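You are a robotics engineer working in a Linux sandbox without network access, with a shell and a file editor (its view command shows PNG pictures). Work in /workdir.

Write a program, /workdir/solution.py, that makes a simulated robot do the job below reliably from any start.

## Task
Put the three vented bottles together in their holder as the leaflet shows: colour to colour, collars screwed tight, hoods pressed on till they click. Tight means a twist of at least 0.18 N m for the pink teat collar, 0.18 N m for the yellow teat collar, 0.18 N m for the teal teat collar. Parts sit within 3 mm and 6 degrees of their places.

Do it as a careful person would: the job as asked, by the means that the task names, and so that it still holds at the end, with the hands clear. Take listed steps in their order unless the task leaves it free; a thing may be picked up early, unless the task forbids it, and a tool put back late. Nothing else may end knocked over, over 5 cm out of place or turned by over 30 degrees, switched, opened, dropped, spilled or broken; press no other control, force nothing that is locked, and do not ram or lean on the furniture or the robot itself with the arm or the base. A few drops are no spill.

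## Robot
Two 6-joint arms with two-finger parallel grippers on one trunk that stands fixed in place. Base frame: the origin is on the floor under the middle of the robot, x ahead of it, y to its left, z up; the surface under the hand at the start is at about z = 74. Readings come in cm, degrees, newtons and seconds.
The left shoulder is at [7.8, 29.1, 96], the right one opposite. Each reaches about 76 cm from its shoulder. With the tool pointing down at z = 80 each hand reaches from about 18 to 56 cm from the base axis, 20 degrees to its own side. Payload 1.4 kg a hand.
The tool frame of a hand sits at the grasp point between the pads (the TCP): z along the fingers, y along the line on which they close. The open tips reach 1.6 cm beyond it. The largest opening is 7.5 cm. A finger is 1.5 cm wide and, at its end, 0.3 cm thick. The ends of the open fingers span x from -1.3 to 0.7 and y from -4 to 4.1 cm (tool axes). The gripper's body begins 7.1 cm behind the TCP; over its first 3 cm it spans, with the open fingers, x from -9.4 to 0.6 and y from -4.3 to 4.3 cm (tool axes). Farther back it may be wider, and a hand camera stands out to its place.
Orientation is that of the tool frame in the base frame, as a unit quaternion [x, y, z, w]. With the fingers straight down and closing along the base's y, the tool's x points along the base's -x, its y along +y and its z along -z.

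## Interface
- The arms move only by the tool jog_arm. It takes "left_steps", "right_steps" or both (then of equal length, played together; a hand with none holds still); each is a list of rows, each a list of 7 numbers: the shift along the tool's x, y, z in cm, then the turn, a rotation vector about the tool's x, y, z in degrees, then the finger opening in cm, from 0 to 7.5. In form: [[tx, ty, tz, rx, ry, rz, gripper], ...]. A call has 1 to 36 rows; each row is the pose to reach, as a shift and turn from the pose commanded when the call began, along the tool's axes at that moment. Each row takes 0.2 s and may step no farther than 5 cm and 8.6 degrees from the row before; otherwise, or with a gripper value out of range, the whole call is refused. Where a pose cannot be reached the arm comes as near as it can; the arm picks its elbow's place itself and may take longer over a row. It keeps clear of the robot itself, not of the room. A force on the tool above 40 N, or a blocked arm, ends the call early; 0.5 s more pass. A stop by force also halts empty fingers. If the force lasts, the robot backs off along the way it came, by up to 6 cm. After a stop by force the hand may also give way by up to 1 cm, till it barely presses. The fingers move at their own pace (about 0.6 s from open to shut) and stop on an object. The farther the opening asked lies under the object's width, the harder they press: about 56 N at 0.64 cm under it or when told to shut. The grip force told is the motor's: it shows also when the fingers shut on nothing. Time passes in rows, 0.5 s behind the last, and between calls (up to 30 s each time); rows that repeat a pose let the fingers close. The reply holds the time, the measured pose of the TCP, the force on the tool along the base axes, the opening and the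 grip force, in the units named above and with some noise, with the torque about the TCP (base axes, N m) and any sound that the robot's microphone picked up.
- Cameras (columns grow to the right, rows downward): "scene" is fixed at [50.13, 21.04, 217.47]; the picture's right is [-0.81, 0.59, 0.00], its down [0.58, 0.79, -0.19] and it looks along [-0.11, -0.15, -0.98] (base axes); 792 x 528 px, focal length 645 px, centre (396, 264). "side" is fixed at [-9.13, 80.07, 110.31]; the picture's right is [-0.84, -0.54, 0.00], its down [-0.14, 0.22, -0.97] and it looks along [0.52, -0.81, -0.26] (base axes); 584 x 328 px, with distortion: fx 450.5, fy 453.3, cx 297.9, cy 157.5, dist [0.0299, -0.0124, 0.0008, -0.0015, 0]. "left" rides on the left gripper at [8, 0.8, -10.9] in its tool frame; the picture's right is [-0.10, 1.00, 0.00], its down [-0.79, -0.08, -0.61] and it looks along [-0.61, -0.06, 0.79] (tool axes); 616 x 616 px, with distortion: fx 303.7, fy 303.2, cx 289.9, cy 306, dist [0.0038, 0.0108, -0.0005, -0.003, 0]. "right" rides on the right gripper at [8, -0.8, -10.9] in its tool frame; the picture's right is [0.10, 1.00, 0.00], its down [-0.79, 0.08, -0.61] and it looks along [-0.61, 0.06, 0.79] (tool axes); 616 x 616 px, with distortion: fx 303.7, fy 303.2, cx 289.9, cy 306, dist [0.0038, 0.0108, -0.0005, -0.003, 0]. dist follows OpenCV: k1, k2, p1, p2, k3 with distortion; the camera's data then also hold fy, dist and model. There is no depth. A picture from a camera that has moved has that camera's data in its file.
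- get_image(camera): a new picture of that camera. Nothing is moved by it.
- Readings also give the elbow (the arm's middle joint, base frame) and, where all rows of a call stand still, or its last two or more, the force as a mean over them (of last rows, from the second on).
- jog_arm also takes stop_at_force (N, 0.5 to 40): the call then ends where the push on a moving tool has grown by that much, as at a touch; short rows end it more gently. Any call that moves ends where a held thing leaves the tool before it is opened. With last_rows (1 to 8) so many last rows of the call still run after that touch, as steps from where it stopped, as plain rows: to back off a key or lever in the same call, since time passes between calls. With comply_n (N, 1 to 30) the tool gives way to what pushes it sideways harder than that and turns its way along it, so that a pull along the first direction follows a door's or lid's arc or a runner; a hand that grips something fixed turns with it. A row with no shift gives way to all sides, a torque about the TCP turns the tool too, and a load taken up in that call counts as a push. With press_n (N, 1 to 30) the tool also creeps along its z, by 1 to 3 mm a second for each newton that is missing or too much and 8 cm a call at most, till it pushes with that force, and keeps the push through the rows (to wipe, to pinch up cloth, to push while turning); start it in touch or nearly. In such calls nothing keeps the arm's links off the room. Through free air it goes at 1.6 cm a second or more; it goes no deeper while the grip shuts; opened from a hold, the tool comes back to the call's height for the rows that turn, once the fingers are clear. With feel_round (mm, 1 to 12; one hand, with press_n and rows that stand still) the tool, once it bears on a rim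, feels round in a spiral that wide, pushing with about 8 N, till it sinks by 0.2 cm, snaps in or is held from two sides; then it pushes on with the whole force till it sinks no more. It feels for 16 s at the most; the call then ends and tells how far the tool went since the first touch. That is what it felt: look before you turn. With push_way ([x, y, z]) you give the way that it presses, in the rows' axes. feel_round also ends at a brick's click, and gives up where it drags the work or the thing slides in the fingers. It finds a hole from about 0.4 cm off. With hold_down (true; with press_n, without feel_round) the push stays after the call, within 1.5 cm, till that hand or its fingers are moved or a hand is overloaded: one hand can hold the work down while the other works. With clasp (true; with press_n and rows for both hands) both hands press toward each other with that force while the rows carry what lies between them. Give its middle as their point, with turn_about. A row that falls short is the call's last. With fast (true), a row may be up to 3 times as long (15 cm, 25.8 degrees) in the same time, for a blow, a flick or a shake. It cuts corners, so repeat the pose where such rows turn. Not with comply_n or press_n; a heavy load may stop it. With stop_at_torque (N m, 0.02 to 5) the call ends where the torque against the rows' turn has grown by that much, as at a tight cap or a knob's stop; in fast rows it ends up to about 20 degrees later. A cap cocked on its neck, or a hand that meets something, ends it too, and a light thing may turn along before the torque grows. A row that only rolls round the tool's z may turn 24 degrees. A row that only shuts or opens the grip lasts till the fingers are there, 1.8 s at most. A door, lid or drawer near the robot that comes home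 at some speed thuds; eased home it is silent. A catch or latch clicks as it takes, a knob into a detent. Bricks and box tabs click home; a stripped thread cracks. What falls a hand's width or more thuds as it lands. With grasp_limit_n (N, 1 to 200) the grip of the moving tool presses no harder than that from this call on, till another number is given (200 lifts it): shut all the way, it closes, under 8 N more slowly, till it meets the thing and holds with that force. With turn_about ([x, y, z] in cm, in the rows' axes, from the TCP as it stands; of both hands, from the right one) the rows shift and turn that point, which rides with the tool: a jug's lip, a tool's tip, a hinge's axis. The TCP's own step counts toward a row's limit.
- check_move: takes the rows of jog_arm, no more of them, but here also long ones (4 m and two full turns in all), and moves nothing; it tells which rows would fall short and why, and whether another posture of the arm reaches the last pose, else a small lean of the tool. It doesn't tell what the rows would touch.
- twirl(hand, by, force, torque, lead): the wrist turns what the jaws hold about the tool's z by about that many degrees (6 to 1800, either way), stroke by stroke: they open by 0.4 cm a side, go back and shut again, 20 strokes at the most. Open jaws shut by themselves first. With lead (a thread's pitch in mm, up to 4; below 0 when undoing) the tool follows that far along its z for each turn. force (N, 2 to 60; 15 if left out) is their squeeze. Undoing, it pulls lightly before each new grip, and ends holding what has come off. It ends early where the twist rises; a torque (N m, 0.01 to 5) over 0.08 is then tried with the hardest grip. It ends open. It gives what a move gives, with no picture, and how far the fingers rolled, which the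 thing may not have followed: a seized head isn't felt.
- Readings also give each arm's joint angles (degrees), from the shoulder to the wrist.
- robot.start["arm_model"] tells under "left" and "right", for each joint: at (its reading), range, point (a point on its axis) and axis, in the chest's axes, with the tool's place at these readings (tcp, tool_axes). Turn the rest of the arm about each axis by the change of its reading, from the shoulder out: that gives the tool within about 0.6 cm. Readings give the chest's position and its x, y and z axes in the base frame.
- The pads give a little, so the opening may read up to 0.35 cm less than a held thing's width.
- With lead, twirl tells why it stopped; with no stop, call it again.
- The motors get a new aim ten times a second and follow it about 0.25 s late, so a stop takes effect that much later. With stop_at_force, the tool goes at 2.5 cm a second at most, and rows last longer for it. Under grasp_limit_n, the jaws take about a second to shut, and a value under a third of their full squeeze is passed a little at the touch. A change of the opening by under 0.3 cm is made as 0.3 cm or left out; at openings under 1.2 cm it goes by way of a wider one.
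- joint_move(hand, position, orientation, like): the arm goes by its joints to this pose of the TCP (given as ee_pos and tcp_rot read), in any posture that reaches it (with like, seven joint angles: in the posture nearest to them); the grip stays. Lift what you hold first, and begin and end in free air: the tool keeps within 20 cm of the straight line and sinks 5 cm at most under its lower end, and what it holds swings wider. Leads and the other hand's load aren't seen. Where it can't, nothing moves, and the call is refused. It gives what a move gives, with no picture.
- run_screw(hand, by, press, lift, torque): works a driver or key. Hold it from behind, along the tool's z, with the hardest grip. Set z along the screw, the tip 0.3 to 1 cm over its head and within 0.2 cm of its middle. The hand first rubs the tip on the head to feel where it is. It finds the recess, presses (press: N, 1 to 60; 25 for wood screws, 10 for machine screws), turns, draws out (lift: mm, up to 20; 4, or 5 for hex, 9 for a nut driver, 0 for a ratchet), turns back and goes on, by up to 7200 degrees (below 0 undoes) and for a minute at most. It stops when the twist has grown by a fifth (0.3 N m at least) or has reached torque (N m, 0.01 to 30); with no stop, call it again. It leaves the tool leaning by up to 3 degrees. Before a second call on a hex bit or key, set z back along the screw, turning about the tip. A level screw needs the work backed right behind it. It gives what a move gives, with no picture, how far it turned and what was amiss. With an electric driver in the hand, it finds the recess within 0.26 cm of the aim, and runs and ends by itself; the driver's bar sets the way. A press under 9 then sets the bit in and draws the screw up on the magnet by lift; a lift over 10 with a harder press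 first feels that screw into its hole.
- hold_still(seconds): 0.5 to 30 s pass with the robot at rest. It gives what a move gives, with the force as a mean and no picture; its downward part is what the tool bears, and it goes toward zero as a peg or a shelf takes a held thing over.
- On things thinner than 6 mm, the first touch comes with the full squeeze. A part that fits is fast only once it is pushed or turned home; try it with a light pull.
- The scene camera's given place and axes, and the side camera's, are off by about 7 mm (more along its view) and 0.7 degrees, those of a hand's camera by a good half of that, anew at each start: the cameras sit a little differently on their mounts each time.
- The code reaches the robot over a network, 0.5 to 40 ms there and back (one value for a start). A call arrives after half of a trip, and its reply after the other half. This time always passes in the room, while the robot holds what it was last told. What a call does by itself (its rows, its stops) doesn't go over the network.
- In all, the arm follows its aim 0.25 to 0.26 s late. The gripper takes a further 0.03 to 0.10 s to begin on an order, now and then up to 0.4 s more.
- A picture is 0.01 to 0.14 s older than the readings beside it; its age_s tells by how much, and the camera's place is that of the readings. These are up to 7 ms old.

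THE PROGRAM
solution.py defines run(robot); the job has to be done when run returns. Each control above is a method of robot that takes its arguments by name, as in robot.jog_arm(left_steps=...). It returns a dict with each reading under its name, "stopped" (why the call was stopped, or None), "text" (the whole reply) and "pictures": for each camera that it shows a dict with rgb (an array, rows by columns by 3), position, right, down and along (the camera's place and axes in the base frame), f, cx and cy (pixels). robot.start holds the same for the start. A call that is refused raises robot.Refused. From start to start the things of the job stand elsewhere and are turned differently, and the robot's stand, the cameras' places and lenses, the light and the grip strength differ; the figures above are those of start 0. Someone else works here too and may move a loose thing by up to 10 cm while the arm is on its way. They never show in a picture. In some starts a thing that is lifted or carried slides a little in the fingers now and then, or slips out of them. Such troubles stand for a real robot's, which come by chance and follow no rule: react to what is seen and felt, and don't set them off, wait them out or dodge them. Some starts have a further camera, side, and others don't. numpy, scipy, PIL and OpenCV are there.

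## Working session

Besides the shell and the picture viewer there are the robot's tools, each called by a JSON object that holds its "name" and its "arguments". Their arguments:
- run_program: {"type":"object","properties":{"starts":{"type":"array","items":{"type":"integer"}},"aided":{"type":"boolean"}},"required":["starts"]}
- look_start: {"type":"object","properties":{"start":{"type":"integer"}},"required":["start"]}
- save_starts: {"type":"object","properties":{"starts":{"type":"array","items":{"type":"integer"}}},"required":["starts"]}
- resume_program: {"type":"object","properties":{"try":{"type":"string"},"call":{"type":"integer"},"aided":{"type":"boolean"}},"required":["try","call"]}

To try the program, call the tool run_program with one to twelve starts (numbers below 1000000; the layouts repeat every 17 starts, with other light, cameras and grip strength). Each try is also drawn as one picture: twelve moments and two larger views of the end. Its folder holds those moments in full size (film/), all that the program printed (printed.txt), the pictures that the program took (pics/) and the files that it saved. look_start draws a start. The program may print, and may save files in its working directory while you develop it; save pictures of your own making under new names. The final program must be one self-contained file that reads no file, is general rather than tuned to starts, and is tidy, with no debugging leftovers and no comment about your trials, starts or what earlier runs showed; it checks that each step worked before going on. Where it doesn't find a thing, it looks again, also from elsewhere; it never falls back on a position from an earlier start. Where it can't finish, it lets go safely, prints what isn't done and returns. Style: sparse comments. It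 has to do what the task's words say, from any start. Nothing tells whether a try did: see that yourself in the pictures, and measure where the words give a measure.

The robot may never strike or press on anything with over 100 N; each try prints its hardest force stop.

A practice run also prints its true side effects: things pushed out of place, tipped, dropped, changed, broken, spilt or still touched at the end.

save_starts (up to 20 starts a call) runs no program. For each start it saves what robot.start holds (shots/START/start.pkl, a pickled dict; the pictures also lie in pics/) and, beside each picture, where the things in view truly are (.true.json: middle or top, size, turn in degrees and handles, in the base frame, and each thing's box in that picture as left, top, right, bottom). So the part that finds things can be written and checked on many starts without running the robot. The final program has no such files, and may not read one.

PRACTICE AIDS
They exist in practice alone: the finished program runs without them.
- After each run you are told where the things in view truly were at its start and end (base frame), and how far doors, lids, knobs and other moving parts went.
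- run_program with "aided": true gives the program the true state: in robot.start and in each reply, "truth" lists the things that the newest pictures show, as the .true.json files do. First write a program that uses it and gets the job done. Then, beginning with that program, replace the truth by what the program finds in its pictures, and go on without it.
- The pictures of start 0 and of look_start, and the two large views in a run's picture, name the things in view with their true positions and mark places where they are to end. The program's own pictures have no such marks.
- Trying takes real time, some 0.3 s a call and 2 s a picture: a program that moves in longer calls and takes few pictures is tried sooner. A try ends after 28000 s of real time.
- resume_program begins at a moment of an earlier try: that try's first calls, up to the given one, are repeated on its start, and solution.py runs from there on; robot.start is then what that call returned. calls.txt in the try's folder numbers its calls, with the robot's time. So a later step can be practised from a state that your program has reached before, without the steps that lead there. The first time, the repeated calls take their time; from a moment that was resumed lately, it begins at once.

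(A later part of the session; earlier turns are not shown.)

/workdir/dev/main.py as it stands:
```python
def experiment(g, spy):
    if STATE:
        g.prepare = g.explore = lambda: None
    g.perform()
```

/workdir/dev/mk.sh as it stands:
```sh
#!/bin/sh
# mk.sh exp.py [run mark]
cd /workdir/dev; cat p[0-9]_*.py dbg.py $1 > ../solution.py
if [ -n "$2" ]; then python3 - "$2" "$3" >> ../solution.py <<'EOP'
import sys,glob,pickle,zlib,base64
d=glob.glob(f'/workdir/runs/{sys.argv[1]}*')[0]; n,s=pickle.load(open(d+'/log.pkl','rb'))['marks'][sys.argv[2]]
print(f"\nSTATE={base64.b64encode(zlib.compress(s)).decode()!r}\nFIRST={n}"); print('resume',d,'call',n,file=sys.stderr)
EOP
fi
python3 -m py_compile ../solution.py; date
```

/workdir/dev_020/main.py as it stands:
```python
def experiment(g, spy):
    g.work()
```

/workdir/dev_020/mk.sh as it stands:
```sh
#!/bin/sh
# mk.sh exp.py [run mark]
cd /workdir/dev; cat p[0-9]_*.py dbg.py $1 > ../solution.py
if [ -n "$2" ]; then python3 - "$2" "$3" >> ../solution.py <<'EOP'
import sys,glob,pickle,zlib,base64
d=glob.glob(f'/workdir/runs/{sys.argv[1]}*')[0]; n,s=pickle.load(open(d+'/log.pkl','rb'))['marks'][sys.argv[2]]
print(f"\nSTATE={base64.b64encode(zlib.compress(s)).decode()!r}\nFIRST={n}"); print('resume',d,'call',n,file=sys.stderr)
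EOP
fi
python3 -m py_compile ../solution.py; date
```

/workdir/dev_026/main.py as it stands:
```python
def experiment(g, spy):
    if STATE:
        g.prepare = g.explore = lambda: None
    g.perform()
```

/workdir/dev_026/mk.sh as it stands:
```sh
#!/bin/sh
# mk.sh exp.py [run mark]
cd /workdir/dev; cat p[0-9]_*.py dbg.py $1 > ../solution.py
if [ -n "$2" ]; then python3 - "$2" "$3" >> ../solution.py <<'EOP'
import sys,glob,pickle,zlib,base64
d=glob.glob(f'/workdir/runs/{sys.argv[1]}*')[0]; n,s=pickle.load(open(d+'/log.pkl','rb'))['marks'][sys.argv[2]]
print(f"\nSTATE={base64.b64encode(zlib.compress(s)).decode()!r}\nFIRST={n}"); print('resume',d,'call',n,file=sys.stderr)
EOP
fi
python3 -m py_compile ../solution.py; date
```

```bash
cd /workdir; grep -v "settle\|  holder\|side holder" runs/031_start55/notes.txt | cut -c1-200 | head -90
```

```text
[400] MARK install bottle teal
[400]       way right [51.43 -5.21 90.9 ] 91 [(0.0)]
[402]       way left [53.17 11.88 94.  ] 101 [(0.0)]
[402]    watch left [53.17 11.88 94.  ] -97.78 45.0 vs -31.05 2.42 0.0
[404]       held teal bottle [ 0.   -0.   -0.09] [-0.52 -0.09] [1.6, 1.52] ERR [ 0.04  0.2  -0.13] tilt 1
[404] TROUBLE injected
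[405]    TRUE teal vented bottle [49.8, -4.8, 85.8] yaw 109.0 tilt 1 [80.5, 91.0]
[405]  left p [53.28 11.92 94.69] qerr [-0.2  -1.67  0.29  0.22  0.35 -0.34] F [-6.5  1.4 -1.5] T [ 0.06  0.   -0.03] w 7.45 0.0
[405]  right p [51.36 -5.1  91.27] qerr [ 0.35 -2.81  3.1  -2.38 -0.   -0.76] F [-1.8 -3.   0.4] T [0.03 0.02 0.03] w 4.37 56.5
[408]       way left [ 28.  40. 101.] 101 [(0.0)]
[408]       way right [ 28. -40. 101.] 101 [(0.0)]
[408]       way left [ 28.  40. 101.] 101 [(0.0)]
[409]       way right [ 28. -40. 101.] 101 [(0.0)]
[411] MARK install bottle teal
[411]       way right [51.69 -5.11 90.99] 101 [(0.0)]
[413]       way left [34.64 -0.39 94.  ] 94 [(5.0), (7.3), (7.9), (8.6), (8.0), (7.5), (0.0)]
[413]    watch left [34.64 -0.39 94.  ] -17.62 45.0 vs 88.45 0.64 0.0
[415]       held teal bottle [ 0.12 -0.01  0.34] [ 0.29 -0.28] [1.67, 1.11] ERR [-0.16  0.07  0.21] tilt 0
[415] TROUBLE injected
[416]    TRUE teal vented bottle [49.9, -5.3, 85.2] yaw -132.0 tilt 0 [80.0, 90.4]
[416]  left p [34.63 -0.56 94.07] qerr [-0.   -1.02  0.37  0.05  0.08 -0.67] F [ 1.4 -0.5  0.1] T [0.08 0.09 0.03] w 7.45 0.0
[416]  right p [51.21 -5.   90.67] qerr [ 0.41 -2.25  1.7  -0.48  0.64 -0.34] F [ 0.1 -1.  -0.6] T [-0.03  0.03  0.06] w 4.39 24.3
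[418]       way left [ 28.  40. 101.] 94 [(5.0), (7.3), (7.9), (8.6), (8.0), (7.6), (0.0)]
[418]       way right [ 28. -40. 101.] 101 [(0.0)]
[418]       way left [ 28.  40. 101.] 94 [(5.0), (7.3), (7.9), (8.6), (8.0), (7.6), (0.0)]
[419]       way right [ 28. -40. 101.] 101 [(0.0)]
[421]       way right [ 40.11 -20.1   91.63] 101 [(0.0)]
[425] MARK install bottle teal
[425]    plan teal bottle right [11.82 16.67 35.    0.  ] 16.4 35.63
[425]       way right [ 39.6  -20.11  87.57] 93 [(0.5), (0.4), (0.5), (0.5), (0.5), (0.5), (0.5), (0.5), (0.5), (0.5), (0.5), (0.4)]
[427]    pick teal bottle [-0.18 -0.29 -0.16] 0.89 ERR [ 0.12 -0.32  1.96] tilt 0
[430]    grip [-0.    0.06 -0.28] 4.71
[431]       way right [51.39 -5.48 87.14] 87 [(0.0)]
[433]       way left [ 23.8   -1.95 100.  ] 101 [(0.0)]
[433]    watch left [ 23.8   -1.95 100.  ] -7.6 45.0 vs -260.52 1.9 0.0
[435]       held teal bottle [ 0.11 -0.    0.07] [1.27 0.16] [1.52, 1.42] ERR [ 0.01 -0.06  0.18] tilt 1
[435]    over teal bottle [-0.05 -0.06] 1.69 1.57 TRUE miss [-0.1   0.13] tilt 1 foot 80.1
[441]       held teal bottle [-0.04  0.    0.01] [0.09 0.11] [1.52, 1.42] ERR [ 0.03 -0.04  0.18] tilt 1
[441]    over teal bottle [ 0.03 -0.04] -0.01 0.24 TRUE miss [0.   0.03] tilt 1 foot 78.5
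[442]    down [-0.15 -0.01] -0.33 [ 0.9 -0.8  0.2]
[443]    down [-0.11  0.01] 0.07 [6.1 0.3 6.3]
[448]    check teal bottle [-0.03  0.13  0.06] 0.56 0.73 ERR [ 0.08 -0.01  0.05] tilt 0
[448]    check teal bottle [-0.08  0.03  0.22] 1.58 0.83 ERR [-0.   -0.12  0.21] tilt 0
[448] MARK screw collar teal
[448]    screw right 25 55 51.8
[448]       way left [ 28.  40. 101.] 101 [(0.0)]
[449]       way right [51.3  -5.38 93.11] 93 [(0.0)]
[451]       stack teal [-0.    0.18  0.05] [0.   0.01 1.  ] 0.77 ERR [0.08 0.   0.04] tilt 0
[457]    stroke 690.0 [ 0.01 -0.01 -0.92] [ 0.01 -0.05  0.07]
[457] MARK run down teal
[458]       way right [ 29.81  -8.38 101.78] 102 [(0.0)]
[459]       way left [25.55 -1.52 95.15] 101 [(0.0)]
[461]    meet [ 0.26 -0.21  0.08] [0.   0.02 1.  ] 0.64 ERR [0.46 0.03 0.1 ] tilt 1
[464]    helper 4.69 [-2.3  1.6 -0.8] [1.9 1.6 1.5]
[464] MARK both teal
[465]    twist 2.5 0.33 0.23 [2.6 0.2 1.2] [-0.2  1.5  0.2] -0.69
[466]    twist 3.5 0.36 0.3 [1.6 0.4 1.5] [-1.4  1.7  0.3] -1.04
[467]    twist 4.5 0.51 0.38 [ 1.4 -0.3  1.3] [-0.8  1.9 -0.4] -1.48
[468] TRUE rel 8.0 bottle -144.0 [28.0, -8.4, 96.7] tilt 1 dz 6.5 age 0 0
[471]       way left [ 28.  40. 101.] 95 [(0.4), (2.3), (8.0), (13.7), (19.5), (23.0), (0.0)]
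[472]       way right [51.18 -5.39 90.48] 102 [(0.0)]
[474]       way left [37.43  4.76 94.  ] 101 [(0.0)]
[474]    watch left [37.43  4.76 94.  ] -37.72 45.0 vs 69.69 0.56 0.0
[476]       held teal bottle [ 0.04 -0.    0.07] [-0.12 -0.12] [1.72, 1.62] ERR [-0.03  0.17 -0.01] tilt 0
[476]    over teal bottle [-0.55  0.51] 1.8 0.18 TRUE miss [-0.5   0.33] tilt 0 foot 80.5
[479]       held teal bottle [-0.01 -0.   -0.08] [0.1  0.02] [1.76, 1.67] ERR [ 0.04  0.09 -0.04] tilt 0
[479]    over teal bottle [ 0.13 -0.32] 0.27 0.42 TRUE miss [ 0.1  -0.37] tilt 0 foot 78.9
[486]       held teal bottle [ 0.05 -0.    0.08] [-0.1   0.03] [1.75, 1.64] ERR [0.01 0.16 0.03] tilt 0
[486]    over teal bottle [0.02 0.09] 0.34 0.08 TRUE miss [ 0.   -0.07] tilt 0 foot 79.0
[487]    down [0.07 0.12] 0.0 [ 0.6 -0.6  1. ]
[488]    down [-0.02  0.01] -0.1 [-2.3 -2.1  3.3]
[493]    check teal bottle [ 0.05 -0.04  0.15] 0.29 0.8 ERR [ 0.04 -0.07  0.14] tilt 0
[493]    check teal bottle [0.01 0.09 0.02] 0.67 0.92 ERR [0.   0.07 0.01] tilt 0
[493]       way left [ 28.  40. 101.] 101 [(0.0)]
[493]       way right [ 28. -40. 101.] 101 [(0.0)]
[493]       way left [ 28.  40. 101.] 101 [(0.0)]
[494]       way right [ 28. -40. 101.] 101 [(0.0)]
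```

```bash
cd /workdir; python3 - <<'E'
import glob,re,numpy as np,collections
rows=collections.defaultdict(list); n=0
for f in sorted(glob.glob('runs/02[0-6]_*/notes.txt')):
    n+=1; first=False; 
    for l in open(f):
        if ' grip [' in l or 'MARK both' in l: first=True; tight='both' in l
        m=re.match(r'\[(\d+)\] +held (.*?) \[(.*?)\]',l)
        if m:
            z=float(m[3].split()[2]); kind='vent' if 'vent' in m[2] else m[2].split()[1]
            rows[kind+('T' if tight else '')+('' if first else '+')].append((z,f.split('/')[1],m[1])); first=False
print(n)
for k,v in rows.items():
    z=np.array([x[0] for x in v]); print(k,len(v),z.mean().round(2),z.std().round(2),[x for x in sorted(v) if x[0]<-0.38])
E
grep -h "moved" runs/02[0-6]_*/notes.txt | cut -c1-100; grep -c "TROUBLE" runs/02[0-6]_*/notes.txt | grep -v ":0"
```

```text
23
bottle 69 0.06 0.07 []
bottle+ 77 0.03 0.04 []
vent 69 0.01 0.17 [(-0.74, '024_start46', '126'), (-0.44, '023_start7', '123'), (-0.4, '023_start7', '145')]
vent+ 72 0.04 0.06 []
collar 71 -0.13 0.09 []
collar+ 140 0.01 0.09 [(-0.39, '023_start7', '295')]
bottleT 69 -0.04 0.14 [(-0.89, '026_start62', '411'), (-0.53, '024_start46', '419')]
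bottleT+ 115 -0.0 0.03 []
hood 69 0.03 0.07 []
hood+ 76 0.01 0.08 []
[548]       moved teal hood [1.34 7.45 0.1 ] 0.95 ERR [0.35 0.18 0.1 ] tilt 0
[377]       moved teal collar [ 1.29  7.29 -0.04] 0.79 ERR [ 0.17 -0.26 -0.07] tilt 0
[182]       moved teal collar [ 0.78 -2.04  0.07] 0.71 ERR [ 0.65 -0.66  0.04] tilt 0
[182]       moved pink collar [ 0.89 -5.58  0.38] 0.93 ERR [ 0.58 -0.99  0.35] tilt 0
[348]       moved teal collar [-0.13 -6.64 -0.03] 0.81 ERR [ 0.28  0.98 -0.06] tilt 1
[519]       moved teal hood [ 5.12  4.97 -0.07] 0.95 ERR [ 0.12 -0.13 -0.07] tilt 0
runs/023_start10/notes.txt:1
runs/023_start13/notes.txt:1
runs/023_start4/notes.txt:1
runs/023_start7/notes.txt:4
runs/024_start44/notes.txt:1
```

```bash
cd /workdir/dev; ./mk.sh main.py
```

```text
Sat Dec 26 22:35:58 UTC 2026
```

{"name": "run_program", "arguments": {"starts": [65,66,67,68,69,70,71,72,73,74,75,76], "aided": true}}

```text
start 65: the program ran to its end; ended at 1104 s after 548 calls; force stops 0; side effects: none; picture: runs/032_start65/film.png
truly, at the start (base frame, cm): bottle holder middle [38.7, 3.3, 75.8], turned -110.0 degrees; pink vented bottle middle [37.4, 35.3, 79.2], turned -127.0 degrees; vent tube middle [59.8, 38.9, 80.2], turned -118.0 degrees; yellow vented bottle middle [36.0, 21.0, 79.2], turned -93.0 degrees; vent tube middle [57.2, 34.1, 80.2], turned -118.0 degrees; teal vented bottle middle [28.7, 35.9, 79.2], turned -71.0 degrees; vent tube middle [54.6, 29.2, 80.2], turned -118.0 degrees; pink teat collar middle [26.7, -35.1, 76.6], turned 5.0 degrees; pink bottle hood middle [46.7, -14.1, 76.3], turned 33.0 degrees; yellow teat collar middle [36.4, -15.8, 76.6], turned 7.0 degrees; yellow bottle hood middle [33.6, -31.5, 76.3], turned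 -12.0 degrees; teal teat collar middle [24.0, -22.8, 76.6], turned 31.0 degrees; teal bottle hood middle [42.8, -23.3, 76.3], turned -24.0 degrees; drying stand middle [57.2, 34.1, 78.8], turned -118.0 degrees; leaflet middle [68.4, -1.1, 87.3], turned -98.0 degrees
truly, at the end (base frame, cm): bottle holder middle [38.7, 3.3, 75.8], turned -110.0 degrees; pink vented bottle middle [41.5, 10.8, 80.3], turned 79.0 degrees; vent tube middle [41.5, 10.7, 82.0], turned 129.0 degrees; yellow vented bottle middle [38.6, 3.3, 80.3], turned 140.0 degrees; vent tube middle [38.6, 3.2, 82.0], turned 113.0 degrees; teal vented bottle middle [36.0, -4.3, 80.3], turned 156.0 degrees; vent tube middle [36.0, -4.4, 82.0], turned 131.0 degrees; pink teat collar middle [41.5, 10.8, 86.9], turned 36.0 degrees; pink bottle hood middle [41.5, 10.8, 88.0], turned 50.0 degrees; yellow teat collar middle [38.6, 3.3, 86.9], turned 85.0 degrees; yellow bottle hood middle [38.6, 3.3, 88.0], turned 26.0 degrees; teal teat collar middle [36.0, -4.3, 86.9], turned 88.0 degrees; teal bottle hood middle [36.0, -4.3, 88.0], turned -3.0 degrees; drying stand middle [57.2, 34.3, 78.8], turned -117.0 degrees
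All three bottles are put together.

start 66: the program ran to its end; ended at 1100 s after 552 calls; force stops 0; side effects: none; picture: runs/032_start66/film.png
truly, at the start (base frame, cm): bottle holder middle [43.5, 0.2, 75.8], turned -62.0 degrees; pink vented bottle middle [39.7, 37.2, 79.2], turned -96.0 degrees; vent tube middle [49.2, 38.5, 80.2], turned -93.0 degrees; yellow vented bottle middle [38.5, 22.5, 79.2], turned -117.0 degrees; vent tube middle [48.9, 33.1, 80.2], turned -93.0 degrees; teal vented bottle middle [25.5, 27.8, 79.2], turned -41.0 degrees; vent tube middle [48.6, 27.6, 80.2], turned -93.0 degrees; pink teat collar middle [32.3, -34.2, 76.6], turned 21.0 degrees; pink bottle hood middle [51.8, -16.8, 76.3], turned 5.0 degrees; yellow teat collar middle [28.9, -14.5, 76.6], turned -18.0 degrees; yellow bottle hood middle [49.5, -32.3, 76.3], turned -27.0 degrees; teal teat collar middle [32.6, -22.0, 76.6], turned -2.0 degrees; teal bottle hood middle [61.1, -22.7, 76.3], turned 22.0 degrees; drying stand middle [48.9, 33.1, 78.8], turned -93.0 degrees
truly, at the end (base frame, cm): bottle holder middle [43.5, 0.2, 75.8], turned -62.0 degrees; pink vented bottle middle [39.6, 7.2, 80.3], turned -149.0 degrees; vent tube middle [43.5, 0.1, 82.0], turned 145.0 degrees; yellow vented bottle middle [43.5, 0.1, 80.3], turned 133.0 degrees; vent tube middle [47.3, -6.9, 82.0], turned 87.0 degrees; teal vented bottle middle [47.3, -6.9, 80.3], turned -93.0 degrees; vent tube middle [39.6, 7.1, 82.0], turned -130.0 degrees; pink teat collar middle [39.6, 7.2, 86.9], turned -160.0 degrees; pink bottle hood middle [39.6, 7.2, 88.0], turned 64.0 degrees; yellow teat collar middle [43.5, 0.1, 86.9], turned 6.0 degrees; yellow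 bottle hood middle [43.5, 0.1, 88.0], turned 62.0 degrees; teal teat collar middle [47.3, -6.9, 86.9], turned 102.0 degrees; teal bottle hood middle [47.3, -6.9, 88.0], turned 83.0 degrees; drying stand middle [48.9, 33.1, 78.8], turned -93.0 degrees
All three bottles are put together.

start 67: the program ran to its end; ended at 1090 s after 557 calls; force stops 0; side effects: none; picture: runs/032_start67/film.png
truly, at the start (base frame, cm): bottle holder middle [39.5, 1.0, 75.8], turned -93.0 degrees; pink vented bottle middle [40.1, 25.7, 79.2], turned -84.0 degrees; vent tube middle [52.4, 36.6, 80.2], turned -97.0 degrees; yellow vented bottle middle [30.3, 21.3, 79.2], turned -56.0 degrees; vent tube middle [51.8, 31.1, 80.2], turned -97.0 degrees; teal vented bottle middle [36.8, 35.3, 79.2], turned -67.0 degrees; vent tube middle [51.1, 25.7, 80.2], turned -97.0 degrees; pink teat collar middle [33.6, -33.2, 76.6], turned 30.0 degrees; pink bottle hood middle [52.9, -17.7, 76.3], turned 28.0 degrees; yellow teat collar middle [24.3, -14.1, 76.6], turned -14.0 degrees; yellow bottle hood middle [52.4, -34.3, 76.3], turned 23.0 degrees; teal teat collar middle [37.2, -20.0, 76.6], turned 17.0 degrees; teal bottle hood middle [49.3, -27.0, 76.3], turned 11.0 degrees; drying stand middle [51.8, 31.1, 78.8], turned -97.0 degrees
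truly, at the end (base frame, cm): bottle holder middle [39.4, 1.0, 75.8], turned -93.0 degrees; pink vented bottle middle [39.8, 9.0, 80.3], turned 175.0 degrees; vent tube middle [39.2, -6.9, 82.0], turned 170.0 degrees; yellow vented bottle middle [39.3, 1.1, 80.3], turned -143.0 degrees; vent tube middle [39.7, 8.9, 82.0], turned 175.0 degrees; teal vented bottle middle [39.1, -6.9, 80.3], turned -121.0 degrees; vent tube middle [39.4, 1.1, 82.0], turned 132.0 degrees; pink teat collar middle [39.8, 9.0, 86.9], turned 112.0 degrees; pink bottle hood middle [39.8, 9.0, 88.0], turned 61.0 degrees; yellow teat collar middle [39.3, 1.1, 86.9], turned 16.0 degrees; yellow bottle hood middle [39.3, 1.1, 88.0], turned 111.0 degrees; teal teat collar middle [39.1, -6.9, 86.9], turned 161.0 degrees; teal bottle hood middle [39.1, -6.9, 88.0], turned 52.0 degrees; drying stand middle [51.7, 31.3, 78.8], turned -97.0 degrees
All three bottles are put together.

start 68: the program ran to its end; ended at 1214 s after 626 calls; force stops 0; side effects: none; picture: runs/032_start68/film.png
truly, at the start (base frame, cm): bottle holder middle [43.8, 3.2, 75.8], turned -118.0 degrees; pink vented bottle middle [38.4, 27.5, 79.2], turned -104.0 degrees; vent tube middle [47.6, 40.5, 80.2], turned -91.0 degrees; yellow vented bottle middle [26.8, 21.9, 79.2], turned -70.0 degrees; vent tube middle [47.6, 35.0, 80.2], turned -91.0 degrees; teal vented bottle middle [25.9, 36.5, 79.2], turned -63.0 degrees; vent tube middle [47.5, 29.5, 80.2], turned -91.0 degrees; pink teat collar middle [22.6, -25.9, 76.6], turned -4.0 degrees; pink bottle hood middle [42.6, -14.4, 76.3], turned -16.0 degrees; yellow teat collar middle [31.8, -15.1, 76.6], turned 30.0 degrees; yellow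 bottle hood middle [50.1, -35.3, 76.3], turned -37.0 degrees; teal teat collar middle [31.9, -26.9, 76.6], turned -22.0 degrees; teal bottle hood middle [52.9, -21.4, 76.3], turned 18.0 degrees; drying stand middle [47.6, 35.0, 78.8], turned -91.0 degrees; leaflet middle [68.9, 6.5, 87.3], turned -86.0 degrees
truly, at the end (base frame, cm): bottle holder middle [43.8, 3.2, 75.8], turned -118.0 degrees; pink vented bottle middle [47.5, 10.2, 80.3], turned 177.0 degrees; vent tube middle [43.7, 3.2, 82.0], turned 132.0 degrees; yellow vented bottle middle [43.7, 3.2, 80.3], turned -174.0 degrees; vent tube middle [40.1, -3.9, 82.0], turned 132.0 degrees; teal vented bottle middle [40.0, -3.9, 80.3], turned 145.0 degrees; vent tube middle [47.6, 10.2, 82.0], turned -121.0 degrees; pink teat collar middle [47.5, 10.2, 86.9], turned 50.0 degrees; pink bottle hood middle [47.5, 10.2, 88.0], turned -25.0 degrees; yellow teat collar middle [43.7, 3.2, 86.9], turned 56.0 degrees; yellow bottle hood middle [43.7, 3.2, 88.0], turned -1.0 degrees; teal teat collar middle [40.0, -3.9, 86.9], turned 36.0 degrees; teal bottle hood middle [40.0, -3.9, 88.0], turned 26.0 degrees; drying stand middle [47.2, 35.2, 78.8], turned -89.0 degrees
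All three bottles are put together.

start 69: the program ran to its end; ended at 1110 s after 567 calls; force stops 0; side effects: none; picture: runs/032_start69/film.png
truly, at the start (base frame, cm): bottle holder middle [46.0, 2.3, 75.8], turned -94.0 degrees; pink vented bottle middle [37.4, 34.7, 79.2], turned -112.0 degrees; vent tube middle [48.8, 31.6, 80.2], turned -84.0 degrees; yellow vented bottle middle [30.7, 26.6, 79.2], turned -94.0 degrees; vent tube middle [49.4, 26.2, 80.2], turned -84.0 degrees; teal vented bottle middle [25.0, 38.0, 79.2], turned -89.0 degrees; vent tube middle [50.0, 20.7, 80.2], turned -84.0 degrees; pink teat collar middle [36.6, -38.4, 76.6], turned -9.0 degrees; pink bottle hood middle [43.9, -16.9, 76.3], turned 6.0 degrees; yellow teat collar middle [34.0, -15.3, 76.6], turned 37.0 degrees; yellow bottle hood middle [37.7, -25.0, 76.3], turned 1.0 degrees; teal teat collar middle [25.9, -23.0, 76.6], turned 19.0 degrees; teal bottle hood middle [54.7, -24.1, 76.3], turned 11.0 degrees; drying stand middle [49.4, 26.2, 78.8], turned -84.0 degrees
truly, at the end (base frame, cm): bottle holder middle [46.0, 2.3, 75.8], turned -94.0 degrees; pink vented bottle middle [46.5, 10.3, 80.3], turned 127.0 degrees; vent tube middle [46.5, 10.2, 82.0], turned -167.0 degrees; yellow vented bottle middle [45.9, 2.3, 80.3], turned -173.0 degrees; vent tube middle [45.5, -5.8, 82.0], turned -66.0 degrees; teal vented bottle middle [45.5, -5.8, 80.3], turned 150.0 degrees; vent tube middle [45.9, 2.2, 82.0], turned -160.0 degrees; pink teat collar middle [46.5, 10.3, 86.9], turned 123.0 degrees; pink bottle hood middle [46.5, 10.3, 88.0], turned 42.0 degrees; yellow teat collar middle [45.9, 2.3, 86.9], turned 138.0 degrees;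 yellow bottle hood middle [45.9, 2.3, 88.0], turned 41.0 degrees; teal teat collar middle [45.5, -5.8, 86.9], turned 124.0 degrees; teal bottle hood middle [45.5, -5.8, 88.0], turned 46.0 degrees; drying stand middle [49.3, 26.3, 78.8], turned -83.0 degrees
All three bottles are put together.

start 70: the program ran to its end; ended at 1157 s after 586 calls; force stops 0; side effects: none; picture: runs/032_start70/film.png
truly, at the start (base frame, cm): bottle holder middle [44.4, 5.9, 75.8], turned -76.0 degrees; pink vented bottle middle [41.4, 35.0, 79.2], turned -113.0 degrees; vent tube middle [53.6, 40.9, 80.2], turned -73.0 degrees; yellow vented bottle middle [25.2, 20.0, 79.2], turned -104.0 degrees; vent tube middle [55.3, 35.7, 80.2], turned -73.0 degrees; teal vented bottle middle [29.4, 36.7, 79.2], turned -63.0 degrees; vent tube middle [56.9, 30.4, 80.2], turned -73.0 degrees; pink teat collar middle [33.8, -33.4, 76.6], turned 26.0 degrees; pink bottle hood middle [51.9, -17.3, 76.3], turned 33.0 degrees; yellow teat collar middle [25.4, -10.2, 76.6], turned 37.0 degrees; yellow bottle hood middle [43.3, -36.2, 76.3], turned -32.0 degrees; teal teat collar middle [34.9, -19.4, 76.6], turned 39.0 degrees; teal bottle hood middle [49.8, -24.8, 76.3], turned 4.0 degrees; drying stand middle [55.3, 35.7, 78.8], turned -73.0 degrees; leaflet middle [70.0, -8.4, 87.3], turned -79.0 degrees
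truly, at the end (base frame, cm): bottle holder middle [44.4, 5.9, 75.8], turned -76.0 degrees; pink vented bottle middle [42.5, 13.8, 80.3], turned 159.0 degrees; vent tube middle [44.4, 6.0, 82.0], turned -132.0 degrees; yellow vented bottle middle [44.4, 5.9, 80.3], turned -125.0 degrees; vent tube middle [42.5, 13.7, 82.0], turned -139.0 degrees; teal vented bottle middle [46.4, -1.8, 80.3], turned -107.0 degrees; vent tube middle [46.5, -1.9, 82.0], turned -42.0 degrees; pink teat collar middle [42.5, 13.8, 86.9], turned -170.0 degrees; pink bottle hood middle [42.5, 13.8, 88.0], turned 46.0 degrees; yellow teat collar middle [44.4, 5.9, 86.9], turned 101.0 degrees; yellow bottle hood middle [44.4, 5.9, 88.0], turned 60.0 degrees; teal teat collar middle [46.4, -1.8, 86.9], turned -139.0 degrees; teal bottle hood middle [46.4, -1.8, 88.0], turned 62.0 degrees; drying stand middle [55.2, 35.8, 78.8], turned -73.0 degrees
All three bottles are put together.

start 71: the program ran to its end; ended at 1123 s after 574 calls; force stops 0; side effects: none; picture: runs/032_start71/film.png
truly, at the start (base frame, cm): bottle holder middle [36.6, 3.5, 75.8], turned -98.0 degrees; pink vented bottle middle [41.1, 34.8, 79.2], turned -149.0 degrees; vent tube middle [50.3, 32.3, 80.2], turned -83.0 degrees; yellow vented bottle middle [23.4, 20.4, 79.2], turned -84.0 degrees; vent tube middle [51.0, 26.9, 80.2], turned -83.0 degrees; teal vented bottle middle [29.5, 33.8, 79.2], turned -59.0 degrees; vent tube middle [51.7, 21.4, 80.2], turned -83.0 degrees; pink teat collar middle [29.7, -30.4, 76.6], turned 6.0 degrees; pink bottle hood middle [53.2, -10.3, 76.3], turned -33.0 degrees; yellow teat collar middle [36.1, -15.7, 76.6], turned -29.0 degrees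; yellow bottle hood middle [49.7, -34.0, 76.3], turned 16.0 degrees; teal teat collar middle [24.6, -17.5, 76.6], turned 14.0 degrees; teal bottle hood middle [60.9, -24.0, 76.3], turned -19.0 degrees; drying stand middle [51.0, 26.9, 78.8], turned -83.0 degrees; leaflet middle [70.7, 8.7, 87.3], turned -96.0 degrees
truly, at the end (base frame, cm): bottle holder middle [36.6, 3.5, 75.8], turned -98.0 degrees; pink vented bottle middle [37.6, 11.5, 80.3], turned 90.0 degrees; vent tube middle [35.5, -4.3, 82.0], turned -100.0 degrees; yellow vented bottle middle [36.5, 3.6, 80.3], turned -93.0 degrees; vent tube middle [36.4, 3.5, 82.0], turned -134.0 degrees; teal vented bottle middle [35.4, -4.3, 80.3], turned -132.0 degrees; vent tube middle [37.6, 11.4, 82.0], turned -157.0 degrees; pink teat collar middle [37.6, 11.5, 86.9], turned 155.0 degrees; pink bottle hood middle [37.6, 11.5, 88.0], turned -14.0 degrees; yellow teat collar middle [36.5, 3.6, 86.9], turned 73.0 degrees; yellow bottle hood middle [36.5, 3.6, 88.0], turned 67.0 degrees; teal teat collar middle [35.4, -4.3, 86.9], turned 91.0 degrees; teal bottle hood middle [35.4, -4.3, 88.0], turned 16.0 degrees; drying stand middle [51.0, 26.9, 78.8], turned -83.0 degrees
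All three bottles are put together.

start 72: the program ran to its end; ended at 1445 s after 782 calls; force stops 0; side effects: none; picture: runs/032_start72/film.png
truly, at the start (base frame, cm): bottle holder middle [46.0, 1.9, 75.8], turned -60.0 degrees; pink vented bottle middle [39.8, 20.4, 79.2], turned -75.0 degrees; vent tube middle [55.2, 36.4, 80.2], turned -105.0 degrees; yellow vented bottle middle [36.0, 28.1, 79.2], turned -82.0 degrees; vent tube middle [53.8, 31.1, 80.2], turned -105.0 degrees; teal vented bottle middle [28.3, 41.2, 79.2], turned -102.0 degrees; vent tube middle [52.3, 25.8, 80.2], turned -105.0 degrees; pink teat collar middle [31.4, -34.8, 76.6], turned 14.0 degrees; pink bottle hood middle [51.0, -18.3, 76.3], turned 9.0 degrees; yellow teat collar middle [29.1, -12.0, 76.6], turned -24.0 degrees; yellow bottle hood middle [52.4, -36.1, 76.3], turned -13.0 degrees; teal teat collar middle [36.0, -19.6, 76.6], turned 7.0 degrees; teal bottle hood middle [59.3, -21.5, 76.3], turned -23.0 degrees; drying stand middle [53.8, 31.1, 78.8], turned -105.0 degrees; leaflet middle [76.4, 10.8, 87.3], turned -82.0 degrees
truly, at the end (base frame, cm): bottle holder middle [46.0, 1.9, 75.8], turned -60.0 degrees; pink vented bottle middle [41.9, 8.9, 80.3], turned 161.0 degrees; vent tube middle [42.0, 8.9, 82.0], turned 103.0 degrees; yellow vented bottle middle [45.9, 2.1, 80.3], turned -175.0 degrees; vent tube middle [46.0, 2.1, 82.0], turned -117.0 degrees; teal vented bottle middle [50.0, -5.1, 80.3], turned -178.0 degrees; vent tube middle [52.2, 26.0, 80.2], turned -95.0 degrees; pink teat collar middle [41.9, 8.9, 86.9], turned 113.0 degrees; pink bottle hood middle [41.9, 8.9, 88.0], turned 61.0 degrees; yellow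 teat collar middle [45.9, 2.1, 86.9], turned 38.0 degrees; yellow bottle hood middle [45.9, 2.1, 88.0], turned 62.0 degrees; teal teat collar middle [36.0, -19.6, 76.6], turned 7.0 degrees; teal bottle hood middle [59.3, -21.5, 76.3], turned -23.0 degrees; drying stand middle [53.7, 31.4, 78.8], turned -105.0 degrees
A step went wrong: the vent for the teal bottle was not gripped.
A step went wrong: the vent for the yellow bottle was not gripped.
A step went wrong: the vent for the pink bottle was not gripped.
A step went wrong: the vent for the teal bottle was not gripped.
A step went wrong: the vent for the yellow bottle was not gripped.
A step went wrong: the vent for the pink bottle was not gripped.
A step went wrong: the vent for the teal bottle was not gripped.
A step went wrong: the vent for the yellow bottle was not gripped.
A step went wrong: the vent for the teal bottle does not go down into its place.
A step went wrong: the vent for the teal bottle was not gripped.
A step went wrong: the right hand stopped short: out of reach.
A step went wrong: the right hand stopped short: out of reach.
Not done: the vent for the teal bottle is not in its place; the teal collar is not in its place; the teal hood is not in its place.

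start 73: the program ran to its end; ended at 1225 s after 610 calls; force stops 0; side effects: none; picture: runs/032_start73/film.png
truly, at the start (base frame, cm): bottle holder middle [42.6, 4.7, 75.8], turned -97.0 degrees; pink vented bottle middle [36.6, 37.0, 79.2], turned -103.0 degrees; vent tube middle [48.6, 33.7, 80.2], turned -76.0 degrees; yellow vented bottle middle [25.0, 21.6, 79.2], turned -60.0 degrees; vent tube middle [50.0, 28.3, 80.2], turned -76.0 degrees; teal vented bottle middle [26.6, 35.7, 79.2], turned -59.0 degrees; vent tube middle [51.4, 23.0, 80.2], turned -76.0 degrees; pink teat collar middle [25.1, -35.2, 76.6], turned 37.0 degrees; pink bottle hood middle [54.4, -17.4, 76.3], turned 24.0 degrees; yellow teat collar middle [29.6, -13.3, 76.6], turned 7.0 degrees; yellow bottle hood middle [35.1, -29.3, 76.3], turned -1.0 degrees; teal teat collar middle [26.7, -21.7, 76.6], turned 5.0 degrees; teal bottle hood middle [54.8, -24.4, 76.3], turned 0.0 degrees; drying stand middle [50.0, 28.3, 78.8], turned -76.0 degrees; leaflet middle [70.3, 0.0, 87.3], turned -92.0 degrees
truly, at the end (base frame, cm): bottle holder middle [42.6, 4.7, 75.8], turned -97.0 degrees; pink vented bottle middle [43.5, 12.6, 80.3], turned 119.0 degrees; vent tube middle [42.5, 4.8, 82.0], turned -38.0 degrees; yellow vented bottle middle [42.5, 4.8, 80.3], turned 14.0 degrees; vent tube middle [41.5, -3.3, 82.0], turned -83.0 degrees; teal vented bottle middle [41.4, -3.3, 80.3], turned -173.0 degrees; vent tube middle [43.5, 12.6, 82.0], turned -159.0 degrees; pink teat collar middle [43.5, 12.6, 86.9], turned -153.0 degrees; pink bottle hood middle [43.5, 12.6, 88.0], turned -1.0 degrees; yellow teat collar middle [42.5, 4.8, 86.9], turned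 -156.0 degrees; yellow bottle hood middle [42.5, 4.8, 88.0], turned 41.0 degrees; teal teat collar middle [41.4, -3.3, 86.9], turned 110.0 degrees; teal bottle hood middle [41.4, -3.3, 88.0], turned 29.0 degrees; drying stand middle [49.9, 28.5, 78.8], turned -76.0 degrees
A step went wrong: the right hand does not see the yellow bottle.
A step went wrong: the right hand does not see the yellow bottle.
All three bottles are put together.

start 74: the program ran to its end; ended at 1104 s after 559 calls; force stops 0; side effects: none; picture: runs/032_start74/film.png
truly, at the start (base frame, cm): bottle holder middle [41.8, 6.3, 75.8], turned -60.0 degrees; pink vented bottle middle [39.0, 26.1, 79.2], turned -108.0 degrees; vent tube middle [49.7, 42.9, 80.2], turned -86.0 degrees; yellow vented bottle middle [23.8, 22.7, 79.2], turned -69.0 degrees; vent tube middle [50.1, 37.5, 80.2], turned -86.0 degrees; teal vented bottle middle [25.6, 33.9, 79.2], turned -44.0 degrees; vent tube middle [50.6, 32.0, 80.2], turned -86.0 degrees; pink teat collar middle [31.8, -33.1, 76.6], turned 16.0 degrees; pink bottle hood middle [38.6, -13.4, 76.3], turned -12.0 degrees; yellow teat collar middle [29.9, -15.7, 76.6], turned -18.0 degrees; yellow bottle hood middle [48.8, -32.4, 76.3], turned 30.0 degrees; teal teat collar middle [33.5, -23.8, 76.6], turned 37.0 degrees; teal bottle hood middle [46.8, -14.0, 76.3], turned -11.0 degrees; drying stand middle [50.1, 37.5, 78.8], turned -86.0 degrees; leaflet middle [71.4, -3.1, 87.3], turned -105.0 degrees
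truly, at the end (base frame, cm): bottle holder middle [41.8, 6.3, 75.8], turned -60.0 degrees; pink vented bottle middle [37.7, 13.3, 80.3], turned -153.0 degrees; vent tube middle [41.8, 6.3, 82.0], turned 168.0 degrees; yellow vented bottle middle [41.8, 6.4, 80.3], turned -23.0 degrees; vent tube middle [37.8, 13.3, 82.0], turned -141.0 degrees; teal vented bottle middle [45.7, -0.8, 80.3], turned -123.0 degrees; vent tube middle [45.8, -0.8, 82.0], turned -135.0 degrees; pink teat collar middle [37.7, 13.3, 86.9], turned -143.0 degrees; pink bottle hood middle [37.7, 13.3, 88.0], turned 44.0 degrees; yellow teat collar middle [41.8, 6.4, 86.9], turned 86.0 degrees; yellow bottle hood middle [41.8, 6.4, 88.0], turned 110.0 degrees; teal teat collar middle [45.7, -0.8, 86.9], turned -121.0 degrees; teal bottle hood middle [45.7, -0.8, 88.0], turned 33.0 degrees; drying stand middle [50.0, 37.5, 78.8], turned -86.0 degrees
All three bottles are put together.

start 75: the program ran to its end; ended at 1098 s after 563 calls; force stops 0; side effects: none; picture: runs/032_start75/film.png
truly, at the start (base frame, cm): bottle holder middle [44.0, 5.1, 75.8], turned -68.0 degrees; pink vented bottle middle [36.2, 35.6, 79.2], turned -98.0 degrees; vent tube middle [49.3, 41.9, 80.2], turned -74.0 degrees; yellow vented bottle middle [30.0, 21.9, 79.2], turned -96.0 degrees; vent tube middle [50.8, 36.6, 80.2], turned -74.0 degrees; teal vented bottle middle [25.9, 33.0, 79.2], turned -56.0 degrees; vent tube middle [52.3, 31.3, 80.2], turned -74.0 degrees; pink teat collar middle [39.9, -25.9, 76.6], turned -5.0 degrees; pink bottle hood middle [54.6, -13.6, 76.3], turned -7.0 degrees; yellow teat collar middle [23.8, -14.3, 76.6], turned 18.0 degrees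; yellow bottle hood middle [54.6, -35.2, 76.3], turned 22.0 degrees; teal teat collar middle [33.9, -15.0, 76.6], turned -29.0 degrees; teal bottle hood middle [55.1, -22.3, 76.3], turned 25.0 degrees; drying stand middle [50.8, 36.6, 78.8], turned -74.0 degrees
truly, at the end (base frame, cm): bottle holder middle [43.9, 5.1, 75.8], turned -68.0 degrees; pink vented bottle middle [40.9, 12.6, 80.3], turned -170.0 degrees; vent tube middle [40.9, 12.5, 82.0], turned -139.0 degrees; yellow vented bottle middle [43.9, 5.1, 80.3], turned -124.0 degrees; vent tube middle [43.8, 5.1, 82.0], turned -90.0 degrees; teal vented bottle middle [47.0, -2.2, 80.3], turned -140.0 degrees; vent tube middle [47.1, -2.2, 82.0], turned -47.0 degrees; pink teat collar middle [40.9, 12.6, 86.9], turned 138.0 degrees; pink bottle hood middle [40.9, 12.6, 88.0], turned 95.0 degrees; yellow teat collar middle [43.9, 5.1, 86.9], turned 78.0 degrees; yellow bottle hood middle [43.9, 5.1, 88.0], turned 111.0 degrees; teal teat collar middle [47.0, -2.2, 86.9], turned 135.0 degrees; teal bottle hood middle [47.0, -2.2, 88.0], turned 79.0 degrees; drying stand middle [50.7, 36.6, 78.8], turned -74.0 degrees
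All three bottles are put together.

start 76: the program ran to its end; ended at 1086 s after 553 calls; force stops 0; side effects: none; picture: runs/032_start76/film.png
truly, at the start (base frame, cm): bottle holder middle [41.9, -0.3, 75.8], turned -88.0 degrees; pink vented bottle middle [43.1, 23.5, 79.2], turned -150.0 degrees; vent tube middle [55.0, 36.8, 80.2], turned -98.0 degrees; yellow vented bottle middle [33.3, 26.1, 79.2], turned -114.0 degrees; vent tube middle [54.2, 31.3, 80.2], turned -98.0 degrees; teal vented bottle middle [32.8, 35.8, 79.2], turned -85.0 degrees; vent tube middle [53.4, 25.9, 80.2], turned -98.0 degrees; pink teat collar middle [31.3, -35.5, 76.6], turned 35.0 degrees; pink bottle hood middle [39.4, -18.7, 76.3], turned -17.0 degrees; yellow teat collar middle [29.6, -14.6, 76.6], turned -18.0 degrees; yellow bottle hood middle [42.2, -26.9, 76.3], turned -19.0 degrees; teal teat collar middle [31.9, -25.8, 76.6], turned -28.0 degrees; teal bottle hood middle [52.3, -27.5, 76.3], turned -14.0 degrees; drying stand middle [54.2, 31.3, 78.8], turned -98.0 degrees; leaflet middle [70.7, -3.6, 87.3], turned -83.0 degrees
truly, at the end (base frame, cm): bottle holder middle [41.9, -0.3, 75.8], turned -88.0 degrees; pink vented bottle middle [41.5, 7.8, 80.3], turned 119.0 degrees; vent tube middle [41.5, 7.9, 82.0], turned 173.0 degrees; yellow vented bottle middle [41.8, -0.2, 80.3], turned 165.0 degrees; vent tube middle [42.2, -8.4, 82.0], turned 154.0 degrees; teal vented bottle middle [42.2, -8.3, 80.3], turned -173.0 degrees; vent tube middle [41.8, -0.3, 82.0], turned -180.0 degrees; pink teat collar middle [41.5, 7.8, 86.9], turned -169.0 degrees; pink bottle hood middle [41.5, 7.8, 88.0], turned -20.0 degrees; yellow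 teat collar middle [41.8, -0.2, 86.9], turned 65.0 degrees; yellow bottle hood middle [41.8, -0.2, 88.0], turned 27.0 degrees; teal teat collar middle [42.2, -8.3, 86.9], turned 111.0 degrees; teal bottle hood middle [42.2, -8.3, 88.0], turned 27.0 degrees; drying stand middle [54.2, 31.4, 78.8], turned -98.0 degrees
All three bottles are put together.
```

```bash
cd /workdir; grep -n "calibration\|MARK\|plan vent\|pick vent\| grip \|TROUBLE\|TRUE vent\|jog_arm\|down \|over vent" runs/032_start72/notes.txt | cut -c1-250 | sed -n 1,125p | grep -v "TRUE vent"; grep -n "meet\|TROUBLE" runs/032_start73/notes.txt
```

```text
5:[17] left calibration 7 [1.62 1.68 1.03 1.98 1.09 1.82 1.39] [-0.95  0.24  0.27  2.41 -0.38  1.16  2.84  1.36 -0.24  0.04 -0.   -0.83 -0.04 -0.31  0.55  0.01  0.02 -0.   -0.05 -0.04 -0.02] [-0.09 -0.24 -0.14]
7:[32] right calibration 7 [0.77 2.07 1.36 1.45 0.68 2.32 1.64] [ 0.04  0.48 -0.05 -0.2   0.57 -2.83  2.15  1.37  0.08 -0.66 -0.4   0.39 -0.03 -0.32  0.64  0.02 -0.01 -0.02  0.02 -0.1   0.  ] [ 0.09 -0.04 -0.72]
62:[44] MARK install bottle teal
66:[49]    grip [-0.22 -0.05 -0.45] 4.54
92:[69]    down [-0.02 -0.16] 0.33 [0.7 0.1 1.6]
93:[70]    down [-0.17 -0.05] 0.07 [ 0.5 -1.7  5.4]
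98:[75] MARK install bottle yellow
103:[81]    grip [-0.32 -0.12 -0.33] 4.54
116:[90]    down [0.05 0.15] -0.06 [1.  1.  0.7]
117:[91]    down [-0.01  0.17] 0.01 [-1.3  1.1  3.2]
122:[96] MARK install bottle pink
127:[102]    grip [ 0.01 -0.11 -0.18] 4.54
143:[114]    down [-0.02 -0.01] 0.11 [1.1 0.6 1.4]
144:[115]    down [-0.11 -0.01] -0.03 [1.  0.6 2.5]
149:[120] MARK install vent teal
150:[120]    plan vent for the teal bottle left [ 3.41 63.29 40.    0.  ] 3.25 50.02
153:[123]    pick vent for the teal bottle [ 0.35  0.59 -0.32] 0.56 ERR [-1.42 -4.32 -0.3 ] tilt 0
154:[126] jog_arm stopped in row 2 (left hand): the held thing left the tool; the commanded pose is now the measured one
155:[126]    grip [0.55 0.84 0.38] 0.0
156:[128] TROUBLE the vent for the teal bottle was not gripped
164:[132] MARK install vent yellow
165:[132]    plan vent for the yellow bottle left [ 0.31  7.4  25.    0.  ] -2.58 48.01
167:[134]    pick vent for the yellow bottle [ 0.82 -0.46 -0.3 ] 0.59 ERR [-0.02  0.35 -0.28] tilt 0
168:[137]    grip [0.92 0.11 0.72] 0.0
169:[139] TROUBLE the vent for the yellow bottle was not gripped
177:[143] MARK install vent pink
178:[143]    plan vent for the pink bottle left [ 1.47 59.28 25.    0.  ] 9.21 51.7
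180:[145]    pick vent for the pink bottle [ 0.38  0.29 -0.23] 0.53 ERR [-0.15  0.79 -0.21] tilt 0
181:[148]    grip [0.55 0.86 0.89] 0.0
182:[150] TROUBLE the vent for the pink bottle was not gripped
190:[154] MARK install vent teal
191:[154]    plan vent for the teal bottle left [ 2.91 43.95 40.    0.  ] 3.9 50.4
193:[156]    pick vent for the teal bottle [-0.04 -0.19 -0.08] 0.79 ERR [-1.27 -4.38 -0.38] tilt 0
194:[159]    grip [0.66 0.34 0.91] 0.05
195:[161] TROUBLE the vent for the teal bottle was not gripped
203:[165] MARK install vent yellow
204:[165]    plan vent for the yellow bottle left [ 0.63 26.9  25.    0.  ] -3.07 48.85
206:[167]    pick vent for the yellow bottle [ 0.16  0.24 -0.25] 0.62 ERR [ 0.29  0.69 -0.52] tilt 0
207:[170]    grip [0.9  0.8  0.52] 0.02
208:[172] TROUBLE the vent for the yellow bottle was not gripped
216:[176] MARK install vent pink
217:[176]    plan vent for the pink bottle left [ 0.97 39.54 25.    0.  ] 9.46 52.11
219:[178]    pick vent for the pink bottle [ 0.1  -0.3  -0.13] 0.59 ERR [-0.13  0.75 -0.34] tilt 0
220:[181]    grip [0.82 0.37 1.  ] 0.0
221:[183] TROUBLE the vent for the pink bottle was not gripped
229:[187] MARK install vent teal
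230:[187]    plan vent for the teal bottle left [ 3.72 23.73 40.    0.  ] 3.68 50.35
232:[189]    pick vent for the teal bottle [ 0.11 -0.27 -0.03] 0.78 ERR [-1.14 -4.57 -0.42] tilt 0
233:[192]    grip [0.85 0.21 0.77] 0.0
234:[194] TROUBLE the vent for the teal bottle was not gripped
242:[198] MARK install vent yellow
243:[198]    plan vent for the yellow bottle left [ 1.38 47.19 25.    0.  ] -2.79 49.01
245:[200]    pick vent for the yellow bottle [-0.14  0.24 -0.06] 0.7 ERR [-1.14 -4.28 -0.58] tilt 0
246:[203]    grip [0.68 0.78 0.55] 0.02
247:[205] TROUBLE the vent for the yellow bottle was not gripped
255:[209] MARK install vent pink
256:[209]    plan vent for the pink bottle left [ 1.55 29.18 20.    0.  ] 9.12 52.17
258:[211]    pick vent for the pink bottle [-0.01 -0.   -0.06] 0.53 ERR [-0.04  0.76 -0.4 ] tilt 0
259:[214]    grip [0.48 0.07 0.77] 1.61
268:[219]    over vent for the pink bottle [0.02 0.16] 0.71 2.75 TRUE miss [0.  0.1] tilt 4 foot 87.0
279:[226]    over vent for the pink bottle [0.14 0.2 ] 0.12 0.69 TRUE miss [0.1 0.3] tilt 2 foot 86.5
280:[227]    down [-0.03  0.19] -0.09 [ 0.4 -0.1  1.3]
281:[228]    down [0.32 0.12] 0.03 [ 0.5 -0.1  0.8]
288:[233] MARK install vent teal
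289:[233]    plan vent for the teal bottle left [  3.79 -56.59  40.     0.  ] 3.37 50.44
292:[236]    pick vent for the teal bottle [-0.65 -0.73  0.02] 0.84 ERR [ 0.05 -0.13 -0.4 ] tilt 0
293:[239]    grip [0.36 0.16 0.31] 1.63
302:[244]    over vent for the teal bottle [0.48 1.26] 0.41 3.29 TRUE miss [0.5 1. ] tilt 4 foot 86.8
313:[251]    over vent for the teal bottle [-0.1   0.33] 0.28 0.72 TRUE miss [-0.1  0.3] tilt 1 foot 86.7
321:[255]    over vent for the teal bottle [-0.05  0.08] -0.06 0.15 TRUE miss [-0.1  0.1] tilt 1 foot 86.3
322:[256]    down [ 0.09 -0.12] 0.38 [ 4.3 -2.5  1.1]
323:[257]    down [ 0.54 -0.42] 1.22 [0.1 0.6 1.5]
329:[260]    over vent for the teal bottle [-0.2  0.1] -0.11 0.38 TRUE miss [-0.2  0.1] tilt 1 foot 86.2
337:[264]    over vent for the teal bottle [-0.04 -0.1 ] -0.08 0.09 TRUE miss [-0.1 -0.1] tilt 1 foot 86.3
338:[265]    down [-0.08 -0.07] -0.23 [ 1.2 -2.  -0.1]
339:[266]    down [ 0.4  -0.29] 0.99 [ 0.4 -0.4  1.9]
345:[269]    over vent for the teal bottle [-0.15  0.04] -0.38 0.55 TRUE miss [-0.3  0.1] tilt 1 foot 86.0
356:[276]    over vent for the teal bottle [-0.04  0.04] -0.26 0.34 TRUE miss [-0.2  0.1] tilt 1 foot 86.1
357:[277]    down [-0.11  0.13] -0.24 [ 4.  -3.4  1.8]
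358:[278]    down [ 0.27 -0.01] 0.72 [0.3 0.4 1.5]
364:[281]    over vent for the teal bottle [-0.65  0.45] -0.61 0.82 TRUE miss [-0.5  0.4] tilt 1 foot 85.8
374:[287]    over vent for the teal bottle [0.01 0.09] 0.34 0.19 TRUE miss [0.1 0.1] tilt 1 foot 86.7
375:[288]    down [0.1  0.03] -0.26 [ 3.4 -2.9  1.5]
376:[289]    down [ 0.6  -0.29] 0.83 [-1.2 -0.2  1.6]
382:[292]    over vent for the teal bottle [-0.23  0.03] -0.55 0.54 TRUE miss [-0.1  0.2] tilt 1 foot 85.8
390:[296]    over vent for the teal bottle [ 0.05 -0.1 ] 0.09 0.39 TRUE miss [0.1 0.1] tilt 1 foot 86.5
391:[297]    down [0.06 0.01] 0.02 [ 4.5 -2.4  0.8]
392:[298]    down [ 0.65 -0.25] 1.23 [-0.9 -0.8  1.6]
398:[301]    over vent for the teal bottle [-0.17  0.43] -0.47 0.83 TRUE miss [-0.2  0.3] tilt 1 foot 85.9
407:[306]    over vent for the teal bottle [ 0.02 -0.02] 0.07 0.17 TRUE miss [-0.1 -0.1] tilt 1 foot 86.4
408:[307]    down [ 0.05 -0.28] 0.21 [ 3.  -1.9  1.1]
409:[308]    down [ 0.57 -0.56] 1.03 [-0.9 -0.2  2. ]
415:[311]    over vent for the teal bottle [-0.   -0.18] -0.13 0.4 TRUE miss [-0.3  0. ] tilt 1 foot 86.3
423:[315]    over vent for the teal bottle [0.   0.09] -0.07 0.29 TRUE miss [-0.3  0.3] tilt 2 foot 86.3
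424:[316]    down [-0.2   0.08] 0.23 [ 3.  -2.9  0.3]
425:[317]    down [ 0.23 -0.13] 0.99 [-2.8  1.1  1.5]
431:[320]    over vent for the teal bottle [-0.79  0.49] -0.44 0.28 TRUE miss [-0.5  0.4] tilt 1 foot 85.9
440:[325]    over vent for the teal bottle [ 0.06 -0.01] 0.4 0.18 TRUE miss [ 0.3 -0.1] tilt 1 foot 86.8
441:[326]    down [ 0.45 -0.12] -0.32 [ 3.5 -3.   0. ]
442:[327]    down [ 0.91 -0.34] 0.9 [0.1 0.4 1.7]
443:[328] TROUBLE the vent for the teal bottle does not go down into its place
279:[231]    meet [-0.21  0.21  0.23] [ 0.01 -0.02  1.  ] 0.57 ERR [-0.16  0.05  0.27] tilt 1
360:[311]    meet [-0.34 -0.23  0.03] [-0.    0.02  1.  ] 0.35 ERR [-0.27 -0.15  0.04] tilt 0
361:[311] TROUBLE the right hand does not see the yellow bottle
447:[388]    meet [-0.05  0.2  -0.16] [0. 0. 1.] 0.67 ERR [0.09 0.05 0.02] tilt 1
488:[426]    meet [-0.34 -0.05  0.1 ] [0. 0. 1.] 0.35 ERR [-0.32 -0.09  0.08] tilt 0
489:[426] TROUBLE the right hand does not see the yellow bottle
528:[458]    meet [-0.18 -0.01  0.1 ] [-0. -0.  1.] 0.37 ERR [-0.2  -0.08  0.04] tilt 0
```

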